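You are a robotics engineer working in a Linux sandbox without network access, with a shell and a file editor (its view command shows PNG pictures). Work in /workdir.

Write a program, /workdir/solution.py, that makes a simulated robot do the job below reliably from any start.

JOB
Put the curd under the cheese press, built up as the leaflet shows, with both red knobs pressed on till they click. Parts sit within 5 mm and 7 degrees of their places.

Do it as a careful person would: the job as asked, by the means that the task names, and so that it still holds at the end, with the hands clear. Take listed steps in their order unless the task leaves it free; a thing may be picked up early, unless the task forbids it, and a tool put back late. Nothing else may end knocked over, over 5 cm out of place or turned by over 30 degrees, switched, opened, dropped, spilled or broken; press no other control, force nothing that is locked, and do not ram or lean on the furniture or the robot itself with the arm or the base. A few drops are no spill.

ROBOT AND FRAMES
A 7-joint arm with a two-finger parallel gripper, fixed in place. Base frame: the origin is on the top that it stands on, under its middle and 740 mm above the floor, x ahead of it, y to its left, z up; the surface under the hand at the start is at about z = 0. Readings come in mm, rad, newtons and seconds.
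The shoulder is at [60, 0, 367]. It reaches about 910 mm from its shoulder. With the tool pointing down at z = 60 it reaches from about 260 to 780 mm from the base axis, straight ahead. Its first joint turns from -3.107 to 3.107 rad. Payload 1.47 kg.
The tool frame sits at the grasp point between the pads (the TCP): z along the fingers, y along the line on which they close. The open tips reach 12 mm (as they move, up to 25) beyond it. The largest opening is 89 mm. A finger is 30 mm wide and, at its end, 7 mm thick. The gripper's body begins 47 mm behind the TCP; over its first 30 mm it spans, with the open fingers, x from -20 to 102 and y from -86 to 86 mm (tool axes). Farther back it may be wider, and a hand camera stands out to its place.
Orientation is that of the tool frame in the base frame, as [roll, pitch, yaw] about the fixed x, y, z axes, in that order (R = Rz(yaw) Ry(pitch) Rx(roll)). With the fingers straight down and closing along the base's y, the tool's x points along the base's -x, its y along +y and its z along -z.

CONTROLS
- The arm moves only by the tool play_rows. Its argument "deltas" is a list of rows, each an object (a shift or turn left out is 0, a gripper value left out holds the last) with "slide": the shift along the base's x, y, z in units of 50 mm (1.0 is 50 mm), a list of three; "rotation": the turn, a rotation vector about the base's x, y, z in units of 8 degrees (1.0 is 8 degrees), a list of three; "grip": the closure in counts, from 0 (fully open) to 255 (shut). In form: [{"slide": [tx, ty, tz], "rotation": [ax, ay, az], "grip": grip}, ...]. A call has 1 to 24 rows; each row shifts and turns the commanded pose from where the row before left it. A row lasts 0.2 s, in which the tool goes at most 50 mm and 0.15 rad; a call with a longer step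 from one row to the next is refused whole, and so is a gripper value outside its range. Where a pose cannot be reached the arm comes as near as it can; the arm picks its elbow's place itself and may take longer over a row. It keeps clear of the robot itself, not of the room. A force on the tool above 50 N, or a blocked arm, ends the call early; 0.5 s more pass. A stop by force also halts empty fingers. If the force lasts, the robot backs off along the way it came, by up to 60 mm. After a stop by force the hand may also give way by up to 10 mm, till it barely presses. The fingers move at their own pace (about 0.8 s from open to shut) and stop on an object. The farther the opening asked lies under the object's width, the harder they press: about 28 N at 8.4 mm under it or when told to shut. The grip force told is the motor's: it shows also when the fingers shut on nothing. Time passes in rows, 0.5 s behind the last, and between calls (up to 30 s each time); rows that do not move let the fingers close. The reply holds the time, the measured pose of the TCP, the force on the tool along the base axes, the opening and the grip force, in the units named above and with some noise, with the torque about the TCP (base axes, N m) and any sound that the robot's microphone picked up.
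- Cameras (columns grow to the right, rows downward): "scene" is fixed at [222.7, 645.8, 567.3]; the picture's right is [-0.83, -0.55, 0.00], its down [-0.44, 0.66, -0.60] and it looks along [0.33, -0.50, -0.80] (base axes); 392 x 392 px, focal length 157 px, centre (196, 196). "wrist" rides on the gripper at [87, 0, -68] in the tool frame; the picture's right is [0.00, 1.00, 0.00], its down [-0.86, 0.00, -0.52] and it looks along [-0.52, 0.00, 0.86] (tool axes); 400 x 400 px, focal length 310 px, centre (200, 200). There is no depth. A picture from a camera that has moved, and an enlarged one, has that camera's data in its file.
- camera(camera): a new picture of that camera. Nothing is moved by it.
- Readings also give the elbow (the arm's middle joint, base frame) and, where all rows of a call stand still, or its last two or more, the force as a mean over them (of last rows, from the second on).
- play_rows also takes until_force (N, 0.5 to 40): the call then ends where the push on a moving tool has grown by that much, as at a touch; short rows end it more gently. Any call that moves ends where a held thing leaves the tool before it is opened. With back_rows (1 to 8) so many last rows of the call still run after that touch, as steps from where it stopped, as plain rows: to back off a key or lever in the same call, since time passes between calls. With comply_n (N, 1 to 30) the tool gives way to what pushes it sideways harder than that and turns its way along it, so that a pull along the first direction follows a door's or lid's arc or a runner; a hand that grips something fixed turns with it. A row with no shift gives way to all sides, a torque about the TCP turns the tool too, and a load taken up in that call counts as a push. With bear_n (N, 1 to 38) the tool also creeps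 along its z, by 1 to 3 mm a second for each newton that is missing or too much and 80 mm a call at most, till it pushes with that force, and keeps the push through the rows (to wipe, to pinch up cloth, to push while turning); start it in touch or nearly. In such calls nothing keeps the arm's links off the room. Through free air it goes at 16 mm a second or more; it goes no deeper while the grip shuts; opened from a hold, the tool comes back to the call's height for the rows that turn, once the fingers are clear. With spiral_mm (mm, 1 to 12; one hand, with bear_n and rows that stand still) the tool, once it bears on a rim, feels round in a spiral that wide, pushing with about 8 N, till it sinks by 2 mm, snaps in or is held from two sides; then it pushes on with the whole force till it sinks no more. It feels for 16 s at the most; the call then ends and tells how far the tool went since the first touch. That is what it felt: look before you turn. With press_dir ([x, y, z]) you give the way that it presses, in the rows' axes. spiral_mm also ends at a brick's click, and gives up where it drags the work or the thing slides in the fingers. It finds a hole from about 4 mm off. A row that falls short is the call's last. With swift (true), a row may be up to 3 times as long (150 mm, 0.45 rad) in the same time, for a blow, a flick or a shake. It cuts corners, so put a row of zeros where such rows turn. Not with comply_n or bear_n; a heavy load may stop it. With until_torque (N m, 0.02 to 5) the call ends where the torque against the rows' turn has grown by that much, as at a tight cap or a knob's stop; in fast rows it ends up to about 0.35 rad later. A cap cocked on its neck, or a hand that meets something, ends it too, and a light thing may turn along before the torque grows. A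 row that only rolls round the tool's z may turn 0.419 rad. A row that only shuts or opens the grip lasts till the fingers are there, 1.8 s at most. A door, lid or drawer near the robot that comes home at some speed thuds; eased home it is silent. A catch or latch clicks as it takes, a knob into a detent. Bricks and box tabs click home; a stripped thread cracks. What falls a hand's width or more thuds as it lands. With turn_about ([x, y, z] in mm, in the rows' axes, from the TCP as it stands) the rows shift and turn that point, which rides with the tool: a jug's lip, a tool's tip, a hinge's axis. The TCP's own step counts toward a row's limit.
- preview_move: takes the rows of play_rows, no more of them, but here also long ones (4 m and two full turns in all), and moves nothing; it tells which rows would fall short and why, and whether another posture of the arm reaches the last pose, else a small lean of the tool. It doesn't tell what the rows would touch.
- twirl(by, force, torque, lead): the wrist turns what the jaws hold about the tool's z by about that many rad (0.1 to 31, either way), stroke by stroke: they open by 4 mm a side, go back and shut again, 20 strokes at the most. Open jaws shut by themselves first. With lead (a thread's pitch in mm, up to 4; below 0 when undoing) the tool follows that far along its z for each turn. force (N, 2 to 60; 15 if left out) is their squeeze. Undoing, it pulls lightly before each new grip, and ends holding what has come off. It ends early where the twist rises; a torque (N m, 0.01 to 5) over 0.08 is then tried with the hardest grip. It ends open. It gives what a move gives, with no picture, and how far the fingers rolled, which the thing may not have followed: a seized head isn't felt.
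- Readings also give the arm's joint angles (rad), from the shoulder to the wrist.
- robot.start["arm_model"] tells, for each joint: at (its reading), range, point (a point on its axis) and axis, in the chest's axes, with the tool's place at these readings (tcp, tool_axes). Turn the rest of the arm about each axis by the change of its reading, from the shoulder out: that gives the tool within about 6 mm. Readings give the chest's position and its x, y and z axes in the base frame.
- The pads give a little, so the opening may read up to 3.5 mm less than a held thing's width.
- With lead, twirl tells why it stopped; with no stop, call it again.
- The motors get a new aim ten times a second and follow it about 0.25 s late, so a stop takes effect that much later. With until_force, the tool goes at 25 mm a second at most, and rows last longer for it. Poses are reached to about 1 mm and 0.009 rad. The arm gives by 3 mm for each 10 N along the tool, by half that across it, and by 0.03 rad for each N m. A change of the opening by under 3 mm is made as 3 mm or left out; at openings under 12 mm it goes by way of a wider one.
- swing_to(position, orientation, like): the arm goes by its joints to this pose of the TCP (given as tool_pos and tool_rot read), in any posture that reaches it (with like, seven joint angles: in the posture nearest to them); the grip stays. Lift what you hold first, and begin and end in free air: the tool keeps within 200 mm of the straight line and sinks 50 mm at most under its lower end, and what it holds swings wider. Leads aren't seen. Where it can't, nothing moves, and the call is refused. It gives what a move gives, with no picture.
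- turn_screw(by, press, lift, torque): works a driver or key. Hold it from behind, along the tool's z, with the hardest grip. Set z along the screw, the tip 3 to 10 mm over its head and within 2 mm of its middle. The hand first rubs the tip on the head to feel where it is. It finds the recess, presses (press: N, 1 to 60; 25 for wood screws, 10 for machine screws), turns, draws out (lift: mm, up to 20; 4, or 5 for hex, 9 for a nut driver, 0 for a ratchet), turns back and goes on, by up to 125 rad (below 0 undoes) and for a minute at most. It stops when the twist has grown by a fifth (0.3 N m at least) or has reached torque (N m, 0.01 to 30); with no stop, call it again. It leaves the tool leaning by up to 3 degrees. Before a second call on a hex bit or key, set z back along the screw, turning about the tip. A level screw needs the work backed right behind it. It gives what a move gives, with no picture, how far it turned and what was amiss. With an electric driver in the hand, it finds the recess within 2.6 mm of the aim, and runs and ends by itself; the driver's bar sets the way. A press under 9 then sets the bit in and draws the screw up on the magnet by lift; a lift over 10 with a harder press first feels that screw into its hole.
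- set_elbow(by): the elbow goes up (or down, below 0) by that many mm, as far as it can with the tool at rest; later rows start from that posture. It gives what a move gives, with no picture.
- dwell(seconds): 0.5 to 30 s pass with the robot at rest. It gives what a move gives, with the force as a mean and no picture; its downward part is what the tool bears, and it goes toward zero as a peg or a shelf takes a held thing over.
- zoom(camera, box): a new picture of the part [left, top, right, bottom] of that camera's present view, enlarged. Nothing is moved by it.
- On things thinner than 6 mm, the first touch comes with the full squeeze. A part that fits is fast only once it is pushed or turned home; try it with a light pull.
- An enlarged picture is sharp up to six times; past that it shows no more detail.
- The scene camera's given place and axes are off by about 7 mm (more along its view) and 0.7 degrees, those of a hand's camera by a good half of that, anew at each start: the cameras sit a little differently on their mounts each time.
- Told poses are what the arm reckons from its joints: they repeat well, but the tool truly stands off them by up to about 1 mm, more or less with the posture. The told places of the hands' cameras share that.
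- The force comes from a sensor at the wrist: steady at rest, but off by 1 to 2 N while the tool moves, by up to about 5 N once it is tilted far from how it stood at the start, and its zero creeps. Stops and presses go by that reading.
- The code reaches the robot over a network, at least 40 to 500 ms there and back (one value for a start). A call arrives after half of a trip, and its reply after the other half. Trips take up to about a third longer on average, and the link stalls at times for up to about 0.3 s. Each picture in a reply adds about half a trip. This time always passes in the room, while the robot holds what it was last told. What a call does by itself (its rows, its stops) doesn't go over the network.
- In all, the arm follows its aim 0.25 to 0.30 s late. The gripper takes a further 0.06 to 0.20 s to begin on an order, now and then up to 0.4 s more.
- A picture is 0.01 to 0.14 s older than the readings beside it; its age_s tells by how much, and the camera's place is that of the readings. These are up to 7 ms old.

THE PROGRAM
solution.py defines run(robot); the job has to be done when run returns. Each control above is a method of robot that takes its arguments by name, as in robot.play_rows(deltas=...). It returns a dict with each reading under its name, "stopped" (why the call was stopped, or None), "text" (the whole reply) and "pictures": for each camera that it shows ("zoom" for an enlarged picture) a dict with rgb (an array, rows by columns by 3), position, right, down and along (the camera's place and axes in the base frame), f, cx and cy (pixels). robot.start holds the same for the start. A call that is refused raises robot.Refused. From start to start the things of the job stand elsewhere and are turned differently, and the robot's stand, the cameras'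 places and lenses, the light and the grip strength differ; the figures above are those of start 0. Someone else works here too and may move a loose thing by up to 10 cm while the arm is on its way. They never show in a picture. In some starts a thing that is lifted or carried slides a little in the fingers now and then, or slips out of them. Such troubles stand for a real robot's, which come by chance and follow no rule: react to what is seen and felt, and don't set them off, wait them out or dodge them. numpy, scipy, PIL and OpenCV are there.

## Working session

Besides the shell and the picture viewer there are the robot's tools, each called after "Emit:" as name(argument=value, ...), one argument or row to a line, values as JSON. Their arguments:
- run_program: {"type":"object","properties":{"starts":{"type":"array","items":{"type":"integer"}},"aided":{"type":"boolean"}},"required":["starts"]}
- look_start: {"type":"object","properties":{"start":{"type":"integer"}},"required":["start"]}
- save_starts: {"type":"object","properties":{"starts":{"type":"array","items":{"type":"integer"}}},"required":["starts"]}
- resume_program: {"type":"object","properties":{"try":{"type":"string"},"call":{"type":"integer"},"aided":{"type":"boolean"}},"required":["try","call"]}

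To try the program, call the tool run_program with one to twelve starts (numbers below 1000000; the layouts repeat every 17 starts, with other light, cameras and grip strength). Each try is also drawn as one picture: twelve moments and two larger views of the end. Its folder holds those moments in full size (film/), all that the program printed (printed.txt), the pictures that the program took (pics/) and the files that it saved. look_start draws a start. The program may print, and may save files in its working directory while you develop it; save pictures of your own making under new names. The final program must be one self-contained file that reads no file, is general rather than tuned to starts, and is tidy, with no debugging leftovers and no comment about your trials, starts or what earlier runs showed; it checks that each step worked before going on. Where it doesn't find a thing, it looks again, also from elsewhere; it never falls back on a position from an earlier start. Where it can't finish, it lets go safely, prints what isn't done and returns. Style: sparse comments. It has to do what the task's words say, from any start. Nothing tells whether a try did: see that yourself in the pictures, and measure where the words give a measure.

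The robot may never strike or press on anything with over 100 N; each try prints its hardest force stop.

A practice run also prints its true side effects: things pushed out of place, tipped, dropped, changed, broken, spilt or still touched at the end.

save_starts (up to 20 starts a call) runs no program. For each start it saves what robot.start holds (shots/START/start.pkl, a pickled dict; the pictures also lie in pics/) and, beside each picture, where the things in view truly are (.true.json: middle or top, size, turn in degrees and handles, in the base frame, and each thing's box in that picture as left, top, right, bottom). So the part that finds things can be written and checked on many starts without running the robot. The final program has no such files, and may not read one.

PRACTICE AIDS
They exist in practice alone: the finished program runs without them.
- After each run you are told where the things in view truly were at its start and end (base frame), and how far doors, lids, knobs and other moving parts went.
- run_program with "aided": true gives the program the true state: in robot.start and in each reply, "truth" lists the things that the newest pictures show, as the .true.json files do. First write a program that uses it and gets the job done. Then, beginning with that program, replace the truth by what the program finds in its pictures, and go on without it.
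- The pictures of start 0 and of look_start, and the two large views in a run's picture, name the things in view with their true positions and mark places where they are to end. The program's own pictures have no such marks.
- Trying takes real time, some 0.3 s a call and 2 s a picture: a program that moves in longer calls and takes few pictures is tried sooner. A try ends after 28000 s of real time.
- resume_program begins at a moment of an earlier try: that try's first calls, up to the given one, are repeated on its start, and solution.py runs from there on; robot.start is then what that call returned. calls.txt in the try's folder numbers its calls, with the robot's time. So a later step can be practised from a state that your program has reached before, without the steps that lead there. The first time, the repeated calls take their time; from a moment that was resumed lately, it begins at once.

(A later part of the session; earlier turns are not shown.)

```bash
cd /workdir/dev && ls && wc -l *.py | tail -40 && cat build.sh && cat a_geo.py b_kit.py c_arm.py
```

```text
a.txt
a_geo.py
armfit.py
b.txt
b_kit.py
build.sh
c_arm.py
d_vis.py
e1.py
e_find.py
ed.py
ends.py
f_plan.py
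g_bench.py
h_job.py
kin0.py
layouts.pkl
lg.sh
lib.py
lib_core.py
lint.py
mkstate.py
p1.py
p_collect.py
pp.py
probe_head.py
rp.py
rp2.py
st.py
state_lit.py
t10.py
t7.py
t7b.py
t8.py
t8b.py
t9.py
t_b.py
t_board.py
t_cal.py
t_cal2.py
t_col.py
t_conf.py
t_dims.py
t_dish.py
t_find.py
t_h.py
t_h2.py
t_h3.py
t_h4.py
t_held.py
t_held2.py
t_k2.py
t_knob.py
t_leaf.py
t_light.py
t_miss.py
t_plan.py
t_plan2.py
t_prof.py
t_prof2.py
t_rod.py
t_rod2.py
t_rod3.py
t_rod4.py
t_rod5.py
t_rod6.py
t_rod7.py
t_rodtint.py
t_room.py
t_sv.py
t_why.py
t_x.py
truth.py
truthworld.py
viz.py
z_dev.py
z_drop.py
z_press.py
z_probe.py
z_probe2.py
z_rod.py
z_trace.py
     9 t_dish.py
    21 t_find.py
    13 t_h.py
     8 t_h2.py
    17 t_h3.py
     8 t_h4.py
    22 t_held.py
    26 t_held2.py
    13 t_k2.py
    15 t_knob.py
    16 t_leaf.py
     7 t_light.py
    28 t_miss.py
    26 t_plan.py
    33 t_plan2.py
    27 t_prof.py
    34 t_prof2.py
    19 t_rod.py
    10 t_rod2.py
    19 t_rod3.py
    13 t_rod4.py
    44 t_rod5.py
    13 t_rod6.py
    19 t_rod7.py
     7 t_rodtint.py
     9 t_room.py
    24 t_sv.py
    21 t_why.py
     3 t_x.py
    22 truth.py
    18 truthworld.py
    22 viz.py
    91 z_dev.py
    15 z_drop.py
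    12 z_press.py
    28 z_probe.py
    23 z_probe2.py
    35 z_rod.py
     9 z_trace.py
  6745 total
#!/bin/bash
cd /workdir
cat dev/a_geo.py dev/b_kit.py dev/c_arm.py dev/d_vis.py $(ls dev/e_*.py dev/f_*.py dev/g_*.py dev/h_*.py 2>/dev/null) > dev/lib_core.py
cat dev/lib_core.py dev/truthworld.py > dev/lib.py
if [ -n "$1" ]; then cat dev/lib.py "$@" > solution.py; else cat dev/lib_core.py > solution.py; fi
"""Builds the cheese press as its leaflet shows. Lengths are in mm, angles in rad, forces in N."""
import itertools

import cv2
import numpy as np
from scipy.spatial.transform import Rotation

UP = np.array([0.0, 0.0, 1.0])
EYE = np.eye(3)
SHOULDER = np.array([60.0, 0.0, 367.0])


class Trouble(Exception):
    """A step did not work out."""


# ---------------------------------------------------------------- geometry

def vec(*values):
    return np.array(values, float)


def unit(v):
    return v / np.maximum(np.linalg.norm(v, axis=-1, keepdims=True), 1e-9)


def wrap(angle):
    return (angle + np.pi) % (2 * np.pi) - np.pi


def turn(rotvec):
    return Rotation.from_rotvec(rotvec).as_matrix()


def turn_between(start, end):
    return Rotation.from_matrix(end @ start.T).as_rotvec()


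def spin(angle):
    return turn(np.multiply.outer(angle, UP))


def leaning_to(axis):
    """The shortest rotation that takes the vertical to this axis."""
    hinge = np.cross(UP, axis)
    sine = np.linalg.norm(hinge)
    return turn((hinge / sine if sine > 1e-9 else EYE[0]) * np.arctan2(sine, axis[2]))


def hand_turn(yaw, pitch=0.0):
    """Fingers down with the camera towards yaw; a positive pitch raises the camera's side."""
    return spin(yaw) @ turn(np.multiply.outer(pitch, -EYE[1])) @ np.diag([1.0, -1.0, -1.0])


def circle(r, z, count=10):
    angles = np.arange(count) * 2 * np.pi / count
    return np.c_[r * np.cos(angles), r * np.sin(angles), np.full(count, z)]


def bearing(point):
    return np.arctan2(point[..., 1] - SHOULDER[1], point[..., 0] - SHOULDER[0])


def radius(point):
    return np.hypot(point[..., 0] - SHOULDER[0], point[..., 1] - SHOULDER[1])


class Pose:
    def __init__(self, p=(0, 0, 0), R=EYE):
        self.p, self.R = np.array(p, float), np.array(R, float)

    def __matmul__(self, other):
        return Pose(self.at(other.p), self.R @ other.R)

    def at(self, local):
        return np.asarray(local, float) @ self.R.T + self.p

    def local(self, point):
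        return (point - self.p) @ self.R

    def inverse(self):
        return Pose(-self.p @ self.R, self.R.T)

    def shifted(self, by):
        return Pose(self.p + by, self.R)

    def raised(self, by):
        return self.shifted(UP * by)

    @property
    def axis(self):
        return self.R[:, 2]

    @property
    def tilt(self):
        return np.arccos(np.clip(self.R[2, 2], -1, 1))

    @property
    def yaw(self):
        return np.arctan2(self.R[1, 0], self.R[0, 0])


class Box:
    def __init__(self, low, high, R=EYE):
        self.R = R
        self.middle, self.half = (vec(*low) + high) / 2, (vec(*high) - low) / 2

    def distance(self, points):
        q = np.abs(points @ self.R - self.middle) - self.half
        return np.linalg.norm(np.maximum(q, 0), axis=-1) + np.minimum(q.max(-1), 0)

    def blocks(self, starts, rays):
        o, d = starts @ self.R - self.middle, rays @ self.R + 1e-9
        a, b = (-self.half + 0.2 - o) / d, (self.half - 0.2 - o) / d
        return np.minimum(np.maximum(a, b).min(1), 1) > np.maximum(np.minimum(a, b).max(1), 0)

    def skin(self, step=14):
        axes = [np.linspace(-h, h, int(2 * h / step) + 2) for h in self.half]
        grid = np.array(list(itertools.product(*axes)))
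        return (grid[(np.abs(grid) > self.half - 0.01).sum(1) >= 2] + self.middle) @ self.R.T

    def edges(self):
        corners = np.array(list(itertools.product((-1, 1), repeat=3)))
        return [tuple(self.R @ (self.middle + self.half * c) for c in (a, b))
                for a, b in itertools.combinations(corners, 2) if (a != b).sum() == 1]


class Tube:
    def __init__(self, outer, z0, z1, inner=0.0, x=0.0, y=0.0):
        self.outer, self.inner = outer, inner
        self.middle, self.half = vec(x, y, (z0 + z1) / 2), (z1 - z0) / 2

    def distance(self, points):
        o = points - self.middle
        r = np.hypot(o[..., 0], o[..., 1])
        across = np.maximum(r - self.outer, self.inner - r) if self.inner else r - self.outer
        along = np.abs(o[..., 2]) - self.half
        return np.hypot(np.maximum(across, 0), np.maximum(along, 0)) + np.minimum(np.maximum(across, along), 0)

    def blocks(self, starts, rays):
        o, d = starts - self.middle, rays + 1e-9
        t0, t1 = (-self.half + 0.2 - o[:, 2]) / d[:, 2], (self.half - 0.2 - o[:, 2]) / d[:, 2]
        a, b, c = (d[:, :2] ** 2).sum(1), (o[:, :2] * d[:, :2]).sum(1), (o[:, :2] ** 2).sum(1)

        def chord(r):
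            root = np.sqrt(np.maximum(b * b - a * (c - r * r), 0))
            return (-b - root) / a, (-b + root) / a

        near, far = chord(self.outer - 0.2)
        near, far = np.maximum(np.maximum(np.minimum(t0, t1), 0), near), np.minimum(np.minimum(np.maximum(t0, t1), 1), far)
        if not self.inner:
            return far > near
        enters, leaves = chord(self.inner + 0.2)
        return (far > near) & ((near < enters) | (far > leaves))

    def skin(self, step=14):
        a = np.linspace(0, 2 * np.pi, int(2 * np.pi * self.outer / step) + 5)[1:]
        levels = np.linspace(-self.half, self.half, int(self.half / step) + 2)
        return np.array([(self.outer * np.cos(t), self.outer * np.sin(t), z) for t in a for z in levels]) + self.middle


class Shape:
    """Solids for clearance and hiding; rings (r, z, x, y), walls (r, z0, z1, x, y) and lines that show as edges.

    The tint (log red and log blue against green, and their tolerances) is expected at the spots.
    Its edge points in one picture count as no more measurements than the trust."""

    def __init__(self, solids, rings=(), walls=(), lines=(), round_=True, step=4.0, tint=None, spots=None, trust=30):
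        self.solids, self.round, self.step, self.tint, self.spots = solids, round_, step, tint, spots
        self.trust = trust
        self.walls = [tuple(w) + (0, 0) * (len(w) == 3) for w in walls]
        self.skin = np.vstack([s.skin() for s in solids])
        self.height = self.skin[:, 2].max()
        self.width = np.hypot(self.skin[:, 0], self.skin[:, 1]).max()
        self.middle = UP * self.height / 2
        self.reach = np.linalg.norm(self.skin - self.middle, axis=1).max()
        self.ends = self.skin[np.r_[self.skin.argmin(0), self.skin.argmax(0)]]
        points, tangents = [], []
        for ring in rings:
            r, z, x, y = tuple(ring) + (0, 0) * (len(ring) == 2)
            a = np.linspace(0, 2 * np.pi, max(20, int(2 * np.pi * r / step)), endpoint=False)
            points.append(np.c_[x + r * np.cos(a), y + r * np.sin(a), z + 0 * a])
            tangents.append(np.c_[-np.sin(a), np.cos(a), 0 * a])
        for a, b in lines:
            a, b = vec(*a), vec(*b)
            count = max(2, int(np.linalg.norm(b - a) / step))
            points.append(a + np.outer((np.arange(count) + 0.5) / count, b - a))
            tangents.append(np.tile(unit(b - a), (count, 1)))
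        self.points, self.tangents = np.vstack(points), np.vstack(tangents)

    def outline(self, eye):
        """Edge points and their directions for an eye at this place in the shape's frame."""
        points, tangents = [self.points], [self.tangents]
        for r, z0, z1, x, y in self.walls:
            gap = np.hypot(eye[0] - x, eye[1] - y)
            if gap > r + 1:
                count = max(2, int((z1 - z0) / self.step))
                z = z0 + (np.arange(count) + 0.5) / count * (z1 - z0)
                for side in (-1, 1):
                    a = np.arctan2(eye[1] - y, eye[0] - x) + side * np.arccos(r / gap)
                    points.append(np.c_[x + r * np.cos(a) + 0 * z, y + r * np.sin(a) + 0 * z, z])
                    tangents.append(np.tile(UP, (count, 1)))
        return np.vstack(points), np.vstack(tangents)


class Thing:
    def __init__(self, name, shape, pose=None):
        self.name, self.shape, self.pose = name, shape, pose

    @property
    def middle(self):
        return self.pose.at(self.shape.middle)

    def moved_to(self, pose):
        return Thing(self.name, self.shape, pose)

    def distance(self, points):
        local = self.pose.local(points)
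        return np.min([s.distance(local) for s in self.shape.solids], axis=0)

    def hides(self, points, eye):
        local = self.pose.local(points)
        rays = self.pose.local(eye) - local
        return np.any([s.blocks(local, rays) for s in self.shape.solids], axis=0)


# ---------------------------------------------------------------- the kit

BOARD_TOP, BASE_HEIGHT, ROD_SPAN = 14.0, 45.0, 95.0
GREY, BROWN, WOOD = (0.09, -0.14, 0.11, 0.13), (0.32, -0.28, 0.18, 0.19), (0.25, -0.41, 0.18, 0.18)


def weight_shape(r, height):
    rings = [(r, 0), (r, height), (7.25, 0), (5.75, 1.5), (5.75, height - 1.5), (7.25, height)]
    return Shape([Tube(r, 0, height, 7.25), Tube(8, 1.5, height - 1.5, 5.75)], rings, [(r, 0, height)], step=3,
                 tint=GREY, spots=circle(r / 2 + 4, height - 1))


def bar_shape(length, width, height, hole, tint, solids=(), rings=(), walls=()):
    slab = Box((-length / 2, -width / 2, 0), (length / 2, width / 2, height))
    holes = [(hole, z, x, 0) for x in (-ROD_SPAN, ROD_SPAN) for z in (0, height)]
    spots = np.array([(x, y * width, height - 1) for x in (-70, -45, -20, 20, 45, 70) for y in (-0.25, 0.25)])
    return Shape([slab, *solids], holes + list(rings), walls, slab.edges(), round_=False, tint=tint, spots=spots)


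def rack_shape():
    slats = [Box((-half, y - 2.5, 0), (half, y + 2.5, 14)) for y, half in ((-30, 35), (0, 47), (30, 35))]
    lines = [(a, b) for s in slats for a, b in s.edges() if a[2] == b[2] > 0 and a[1] == b[1]]
    return Shape([Tube(51.5, 0, 24.5, 47), Tube(51.5, 24, 26, 48.5), *slats],
                 [(51.5, 0), (51.5, 26), (48.5, 26), (47, 24.5), (47, 0)], [(51.5, 0, 26)], lines, round_=False,
                 tint=(-0.3, -0.38, 0.25, 0.25), spots=circle(49.3, 24, 14))


def board_shape():
    slab = Box((-390, -220, 0), (390, 100, BOARD_TOP))
    return Shape([slab], lines=[(a, b) for a, b in slab.edges() if a[2] == b[2] > 0], round_=False, step=12)


def holders_shape():
    sockets = [Tube(13, 0, 34, 9, x, 65) for x in (-205, 205)]
    rests = [Box((x - 5, -212, 0), (x + 5, -168, 30)) for x in (90, 210)]
    rests += [Box((303, y - 5, 0), (367, y + 5, 30)) for y in (-100, 20)]
    return Shape(sockets + rests, [(13, 34, x, 65) for x in (-205, 205)], round_=False)


def leaflet_shape():
    sheet = Box((-210, -3.5, 5), (210, 3.5, 302), turn(vec(-0.524, 0, 0)))
    spots = np.array([(x, -4, z) for x in np.linspace(-195, 195, 8) for z in (20, 100, 180)]) @ sheet.R.T
    return Shape([sheet, Box((-170, 85, 0), (170, 195, 130)), Box((-210, 0, 0), (210, 195, 4))],
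                 lines=[(a, b) for a, b in sheet.edges() if (a @ sheet.R)[1] < 0 and (b @ sheet.R)[1] < 0],
                 round_=False, step=10, tint=(0.08, -0.16, 0.12, 0.14), spots=spots)


def stand_shape():
    plate = Box((-145, -130, 76), (142, 225, 102))
    return Shape([plate, Tube(115, 0, 80), Tube(66, 100, 367, 0, 60, 0), Tube(45, 100, 1000, 0, -105, 175)],
                 lines=plate.edges(), round_=False, step=50)


PEGS = [(x, y) for x in (-43.5, 43.5) for y in (-43.5, 43.5)]
BOARD, HOLDERS, LEAFLET, RACK, STAND = board_shape(), holders_shape(), leaflet_shape(), rack_shape(), stand_shape()
BASE = bar_shape(240, 150, BASE_HEIGHT, 8.5, WOOD, [Tube(4, 45, 55, 0, x, y) for x, y in PEGS],
                 [(r, z, x, y) for x, y in PEGS for r, z in ((4, 45), (2, 55))])
DISH = Shape([Tube(55.6, 1, 19, 53.4), Tube(55, 18, 20, 54), Tube(54, 0, 4)],
             [(55, 1), (55.6, 19.3), (53.3, 19.6)], [(55.8, 3, 19)], tint=GREY, spots=circle(38, 4), trust=6)
HOOP = Shape([Tube(45, 0, 73.5, 40.75), Tube(45, 73, 75, 42.25), Tube(45, 0, 45)],
             [(45, 0), (45, 75), (42.25, 75), (40.75, 73.5), (40.75, 45)], [(45, 0, 75)],
             tint=(0.08, -0.22, 0.12, 0.22), spots=circle(30, 50))
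FOLLOWER = Shape([Tube(39.5, 0, 12), Tube(18, 12, 58), Tube(17, 57, 59)],
                 [(39.5, 1), (39.5, 12), (18, 12), (18, 58), (17, 59)], [(39.5, 1, 12), (18, 12, 58)],
                 tint=BROWN, spots=np.vstack([circle(31, 11), circle(10, 57, 4)]))
ROD = Shape([Tube(8, 0, 230), Tube(5, 230, 255.5), Tube(3.5, 255, 257)],
            [(8, 1.5), (8, 230), (6.5, 231.5), (5, 255.5), (3.5, 257)], [(8, 2, 230), (5, 232, 255)], step=3)
ROD_TIP = Shape(ROD.solids, [(6.5, 231.5), (5, 255.5)], [(5, 232, 255)], step=2)
PRESS_BAR = bar_shape(236, 48, 16, 8.75, WOOD, [Tube(5, 16, 74.5), Tube(3, 74, 76)], [(5, 74.5), (3, 76)], [(5, 16, 74)])
TIE_BAR = bar_shape(220, 28, 14, 5.6, BROWN)
LARGE, MEDIUM, SMALL = weight_shape(29, 22), weight_shape(24, 18), weight_shape(19, 16)
KNOB = Shape([Tube(13, 0, 16), Tube(11, 15, 18), Tube(9, 17, 20)], [(13, 0), (13, 16), (9, 20), (7, 0)],
             [(13, 0, 16)], step=2, tint=(0.9, -0.22, 0.5, 0.25), spots=circle(8, 10, 6))


# ---------------------------------------------------------------- the arm's own shape

FULL_OPEN = 88.8
UPPER_ARM, FOREARM = np.hypot(52.5, 293), np.hypot(77.5, 342.5)
WRIST_BEHIND, WRIST_ASIDE = 246.8, 76.0
CAMERA_MOUNT = Pose((86.1, -0.15, -68.8), np.array([[0, 1, 0], [-0.8557, 0, -0.5174], [-0.5174, 0, 0.8557]]).T)


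def tip_reach(opening):
    return float(np.interp(opening, [0, 30, 44, 58, 72, 89], [25, 25, 23.8, 21.8, 18.5, 12.3]))


def grip_counts(opening):
    return int(round(np.interp(opening, [0, 10, 19, 30, 72, FULL_OPEN], [255, 226, 200, 170, 50, 0])))


def finger_boxes(opening):
    y, tip = opening / 2, tip_reach(opening)
    return [Box((-16, min(s * y, s * (y + thick)), tip - 60), (16, max(s * y, s * (y + thick)), end))
            for s in (-1, 1) for thick, end in ((8, tip + 1), (15, tip - 15))]


def hand_spheres(opening, closing_to=None):
    """Rows of x, y, z and radius in the tool frame; the radii include a margin."""
    y, tip = opening / 2, tip_reach(closing_to or opening)
    rows = [(88, 0, -72, 25), (70, 0, -98, 14), (52, 0, -118, 14), (-42, 0, -95, 23), (-42, 0, -125, 23),
            (0, 0, -66, 23), (0, 0, -100, 34), (0, 0, -190, 60)]
    for s in (-1, 1):
        rows += [(x, s * (y + b), tip, 1) for x in (-14, 0, 14) for b in (0.5, 6.5)]
        rows += [(x, s * (y + 3.5), tip - z, 4.5) for x in (-11, 0, 11) for z in (6, 14)]
        rows += [(x, s * (y + 7), tip - z, 9) for x in (-8, 8) for z in (25, 37)]
        rows += [(0, s * (y + 12), tip - 50, 15), (0, s * (y + 29), tip - 68, 14), (0, s * (y + 33), tip - 85, 14)]
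        rows += [(x, s * 41, -56, 13) for x in (-11, 11)]
        rows += [(0, s * 30, -70, 26), (0, s * 26, -100, 34), (0, s * 20, -135, 42)]
    return np.array(rows, float)


def arm_posture(P, R):
    """For tool poses, with the elbow up: the spare reach, the last joint's angle and spheres round the links."""
    def dot(a, b):
        return (a * b).sum(-1)

    def angle(a, b, about):
        return np.arctan2(dot(np.cross(a, b), about), dot(a, b))

    z = R[:, None, :, 2]
    foot = P[:, None] - WRIST_BEHIND * z
    x0 = unit(np.cross(np.cross(UP, foot - SHOULDER), z))

    def solve(swing):
        x6 = x0 * np.cos(swing)[..., None] + np.cross(z, x0) * np.sin(swing)[..., None]
        wrist = foot + WRIST_ASIDE * x6
        span = np.linalg.norm(wrist - SHOULDER, axis=-1)
        out = unit((wrist - SHOULDER) * [1, 1, 0])
        lean = np.arctan2(radius(wrist), wrist[..., 2] - SHOULDER[2])
        up = lean - np.arccos(np.clip((UPPER_ARM ** 2 + span ** 2 - FOREARM ** 2) / (2 * UPPER_ARM * span), -1, 1))
        fore = lean + np.arccos(np.clip((FOREARM ** 2 + span ** 2 - UPPER_ARM ** 2) / (2 * FOREARM * span), -1, 1))
        fore = fore + np.arctan2(77.5, 342.5)
        elbow = SHOULDER + UPPER_ARM * (out * np.sin(up)[..., None] + UP * np.cos(up)[..., None])
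        z5 = out * np.sin(fore)[..., None] + UP * np.cos(fore)[..., None]
        return x6, np.cross(z, x6), z5, np.cross(UP, out), wrist, elbow, span, up

    swings = np.linspace(-2.2, 2.2, 23)
    _, y6, z5, *_ = solve(np.tile(swings, (len(P), 1)))
    bends = angle(z5, z, y6)
    cost = dot(y6, z5) ** 2 + (0.15 * swings) ** 2 + np.minimum(bends, 0) ** 2
    i, k = np.arange(len(P)), cost[:, 1:-1].argmin(1) + 1
    before, here, after = cost[i, k - 1], cost[i, k], cost[i, k + 1]
    share = np.clip(0.5 * (before - after) / (before + after - 2 * here + 1e-12), -1, 1)
    x6, y6, z5, side, wrist, elbow, span, up = (a[:, 0] for a in solve((swings[k] + 0.2 * share)[:, None]))
    twist = angle(-x6, R[:, :, 0], z[:, 0])
    # Bent back past the forearm's line, the wrist may flip over.
    spare = np.min([UPPER_ARM + FOREARM - span, (span - 205) / 3, (up + 0.7) * 100, radius(wrist) - 110,
                    (2.88 - np.abs(twist)) * 100, (bends[:, len(swings) // 2] + 0.25) * 50], axis=0)
    centres = [foot[:, 0], wrist, elbow, elbow - 50 * side, (elbow + SHOULDER) / 2]
    centres += [wrist - d * z5 - e * y6 for d, e in ((0, 50), (60, 52), (115, 25), (175, 0), (240, 0))]
    return spare, twist, np.stack(centres, 1), vec(54, 56, 72, 68, 70, 55, 50, 56, 56, 62)


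def clearance(P, R, spheres, things, load=None, posture=None, least_spare=3.0):
    """The least gap for each tool pose, or -99 out of reach. A load is a set of points in the tool frame."""
    spare, _, links, link_radii = posture or arm_posture(P, R)
    if load is not None:
        spheres = np.vstack([spheres, np.c_[load, np.zeros(len(load))]])
    points = np.concatenate([np.einsum('nij,mj->nmi', R, spheres[:, :3]) + P[:, None], links], 1)
    radii = np.broadcast_to(np.r_[spheres[:, 3], link_radii], points.shape[:2])
    gaps = np.minimum(points[..., 2] - radii, 40)
    for thing in things:
        near = np.linalg.norm(points - thing.middle, axis=-1) - radii - thing.shape.reach < gaps
        if near.any():
            gaps[near] = np.minimum(gaps[near], thing.distance(points[near]) - radii[near])
    return np.where(spare > least_spare, gaps.min(1), -99)


def stack(poses):
    return np.array([a.p for a in poses]), np.array([a.R for a in poses])


def eased(length, turning, pace=1.0):
    """Shares of a leg at which its rows end: slow at both ends."""
    rows = max(length / 42, turning / 0.125) / pace
    steps = np.ones(int(np.ceil(rows + min(2.4, 2 * rows))) or 1)
    for i, share in enumerate((0.25, 0.6)[:(len(steps) - 1) // 2]):
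        steps[i] = steps[-1 - i] = share
    return np.cumsum(steps) / steps.sum()


def straight(start, end, pace=1.0):
    shift, rotvec = end.p - start.p, turn_between(start.R, end.R)
    return [Pose(start.p + s * shift, turn(s * rotvec) @ start.R)
            for s in eased(np.linalg.norm(shift), np.linalg.norm(rotvec), pace)]


def arm_coordinates(pose):
    """Radius, bearing and height, then yaw, pitch and roll against the arm's plane."""
    R = spin(-bearing(pose.p)) @ pose.R @ np.diag([1.0, -1.0, -1.0])
    roll, pitch, yaw = Rotation.from_matrix(R).as_euler('yxz')[[1, 0, 2]]
    return vec(radius(pose.p), bearing(pose.p), pose.p[2], yaw, pitch, roll)


def from_arm_coordinates(rows):
    r, heading, z, yaw, pitch, roll = rows.T
    R = spin(heading) @ Rotation.from_euler('yxz', np.c_[pitch, roll, yaw]).as_matrix() @ np.diag([1.0, -1.0, -1.0])
    return np.c_[SHOULDER[0] + r * np.cos(heading), SHOULDER[1] + r * np.sin(heading), z], R


def sweep(start, end, pace=1.0):
    """A leg that goes round the shoulder, so that the last joint stays within its range."""
    a, b = arm_coordinates(start), arm_coordinates(end)
    P, R = from_arm_coordinates(a + np.outer(np.linspace(0, 1, 13), b - a))
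    length = 12 * np.linalg.norm(np.diff(P, axis=0), axis=1).max()
    turning = 12 * max(np.linalg.norm(turn_between(u, v)) for u, v in zip(R, R[1:]))
    return [Pose(*pair) for pair in zip(*from_arm_coordinates(a + np.outer(eased(length, turning, pace), b - a)))]


def lifted(pose, height):
    """The pose raised to this height, or as far towards it as the arm reaches with ease."""
    poses = [pose.raised(d) for d in np.linspace(0, max(0, height - pose.p[2]), 12)]
    spare = arm_posture(*stack(poses))[0]
    good = spare > min(11, spare[0] - 1)
    return poses[-1 if good.all() else max(0, good.argmin() - 1)]


def routes(start, end, pace):
    """Ways from start to end: direct, over the top, and round by places in between."""
    yield sweep(start, end, pace)
    low = max(start.p[2], end.p[2])
    heights = [low] + [z for z in (100, 140, 190, 250, 310, 350, 390, 430, 480, 540, 600) if z > low + 15]
    dice = np.random.default_rng(0)
    plans = [(z, z, None) for z in heights] + [(z, z, (inner, z)) for inner in (540, 430) for z in heights]
    plans += [(*dice.uniform(0, 400, 2), (dice.uniform(380, 640), dice.uniform(150, 560))) for _ in range(120)]
    for rise, fall, middle in plans:
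        stops = [lifted(start, rise), lifted(end, fall)]
        if middle:
            rows = np.array([arm_coordinates(stop) for stop in stops])
            rows[:, 0], rows[:, 2], rows[:, 4:] = np.clip(rows[:, 0], 380, middle[0]), middle[1], rows[:, 4:] * 0.4
            stops[1:1] = [Pose(*pair) for pair in zip(*from_arm_coordinates(rows))]
        legs = [sweep(a, b, pace) for a, b in zip(stops, stops[1:])]
        yield sum(legs, straight(start, stops[0], pace)) + straight(stops[-1], end, pace)


def find_route(start, end, spheres, things, load=None, pace=1.0):
    """The first route with a good margin, else the one with the best margin."""
    least_spare = min(3, arm_posture(*stack([start, end]))[0].min() - 2)
    ends = clearance(*stack([start, end]), spheres, things, load, least_spare=least_spare)
    best, best_gap = None, -3
    for route in routes(start, end, pace):
        P, R = stack([start] + route)
        P, R = np.vstack([P[1:], (P[1:] + P[:-1]) / 2]), np.vstack([R[1:], R[1:]])
        wanted = np.full(len(P), 18.0)
        for pose, gap in zip((start, end), ends):
            wanted = np.minimum(wanted, gap - 1 + 0.25 * np.hypot(*(P - pose.p)[:, :2].T)
                                + 25 * np.linalg.norm(R - pose.R, axis=(1, 2)))
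        gaps = clearance(P, R, spheres, things, load, least_spare=least_spare)
        if (gaps >= wanted).all():
            return route
        if gaps[gaps < wanted].min() > max(best_gap, 3):
            best, best_gap = route, gaps[gaps < wanted].min()
    if best is None:
        raise Trouble('no free way for the arm')
    return best


# ---------------------------------------------------------------- moving the arm

FELL_SHORT = 'the arm fell short of its aim'


class Arm:
    def __init__(self, robot):
        self.robot, self.clicks = robot, 0
        self.note(robot.start)
        self.aim = self.pose
        self.opening = self.width

    def note(self, reply):
        self.reply = reply
        self.pose = Pose(reply['tool_pos'], Rotation.from_euler('xyz', reply['tool_rot']).as_matrix())
        self.width, self.force = reply['width'], vec(*reply['contact_force'])
        self.clicks += any(sound in str(reply.get('heard')) for sound in ('snap', 'click'))
        return reply

    def follow(self, poses, **options):
        """Runs through these poses; tells why it stopped, if it did."""
        for first in range(0, len(poses), 24):
            batch = [self.aim] + poses[first:first + 24]
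            rows = [{'slide': ((b.p - a.p) / 50).tolist(), 'rotation': (np.degrees(turn_between(a.R, b.R)) / 8).tolist()}
                    for a, b in zip(batch, batch[1:])]
            stopped = self.note(self.robot.play_rows(deltas=rows, **options))['stopped']
            astray = (np.linalg.norm(self.pose.p - batch[-1].p) / 6
                      + np.linalg.norm(turn_between(self.pose.R, batch[-1].R)) / 0.06)
            yielding = 'bear_n' in options or 'comply_n' in options
            if astray > 1 + np.linalg.norm(self.force) / 4 and not yielding:
                stopped = stopped or FELL_SHORT
            self.aim = self.pose if stopped or yielding else batch[-1]
            if stopped:
                return stopped
        return None

    def grip(self, opening):
        self.opening = opening
        self.note(self.robot.play_rows(deltas=[{'grip': grip_counts(opening)}]))

    def elbow_aside(self):
        joints = self.reply['joint angles']
        return UPPER_ARM * abs(np.sin(joints[1]) * np.sin(joints[2]))

    def raise_elbow(self):
        for _ in range(3):
            elbow = vec(*self.reply['elbow'])
            if self.elbow_aside() < 30 or np.linalg.norm(self.note(self.robot.set_elbow(by=80))['elbow'] - elbow) < 20:
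                break

    def wrist_flipped(self):
        joints = self.reply['joint angles']
        return joints[5] < 0 and abs(joints[4]) > 1.5

    def tangled(self):
        return self.wrist_flipped() or abs(self.reply['joint angles'][2]) > 1.7

    def travel(self, route):
        """Follows a route in stretches, since the elbow drifts aside on long ones."""
        flipped = self.wrist_flipped()
        for first in range(0, len(route), 6):
            stopped = self.follow(route[first:first + 6])
            if stopped:
                return stopped
            self.raise_elbow()
            if self.wrist_flipped() and not flipped or self.elbow_aside() > 150:
                return FELL_SHORT
        return None

    def untangle(self, height, route_to):
        """Rises over everything and swings the joints back into their plain posture."""
        heading = float(bearing(self.pose.p))
        plain = [Pose(SHOULDER * [1, 1, 0] + spin(heading) @ vec(reach, 0, height + 30), hand_turn(heading))
                 for reach in (470, 420, 520, 380)]
        if not self.wrist_flipped():
            self.travel(route_to(plain[0]))
        for _ in range(4):
            rise = height - self.aim.p[2]
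            if rise > 20:
                R = turn(-rise / 450 * spin(heading)[:, 1]) @ self.aim.R @ spin(-0.2 * self.reply['joint angles'][6])
                self.travel(straight(self.aim, Pose(self.aim.p + UP * rise, R), 0.7))
        for pose in plain:
            try:
                self.note(self.robot.swing_to(position=pose.p.tolist(), orientation=[np.pi, 0, heading],
                                              like=[heading, 0, 0, 1.7, 0, 1.45, 0]))
                self.aim = self.pose
                return
            except self.robot.Refused:
                self.travel(sweep(self.aim, pose, 0.7))

    def shift(self, by, pace=1.0):
        return self.follow(straight(self.aim, self.aim.shifted(by), pace))

    def feel(self, direction, legs, force, **options):
        """Goes this way in legs, pairs of a length and a step, until the push grows by the force."""
        steps = np.concatenate([np.full(int(np.ceil(length / step)), length / np.ceil(length / step))
                                for length, step in legs if length > 0])
        return self.follow([self.aim.shifted(direction * d) for d in np.cumsum(steps)], until_force=force, **options)

    def feel_round(self):
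        """Feels for the hole in a spiral and pushes down into it."""
        self.follow([self.aim] * 2, bear_n=9, spiral_mm=4, press_dir=[0, 0, -1])

    def steer(self, point, target, within=0.45):
        """Brings a point that rides with the tool to the target, making up for the arm's sag and slack."""
        for _ in range(3):
            miss = target - self.pose.at(point)
            if np.linalg.norm(miss * [1, 1, 0.4]) < within:
                break
            stopped = self.shift(miss * 0.85)
            if stopped:
                return stopped
        return None
```

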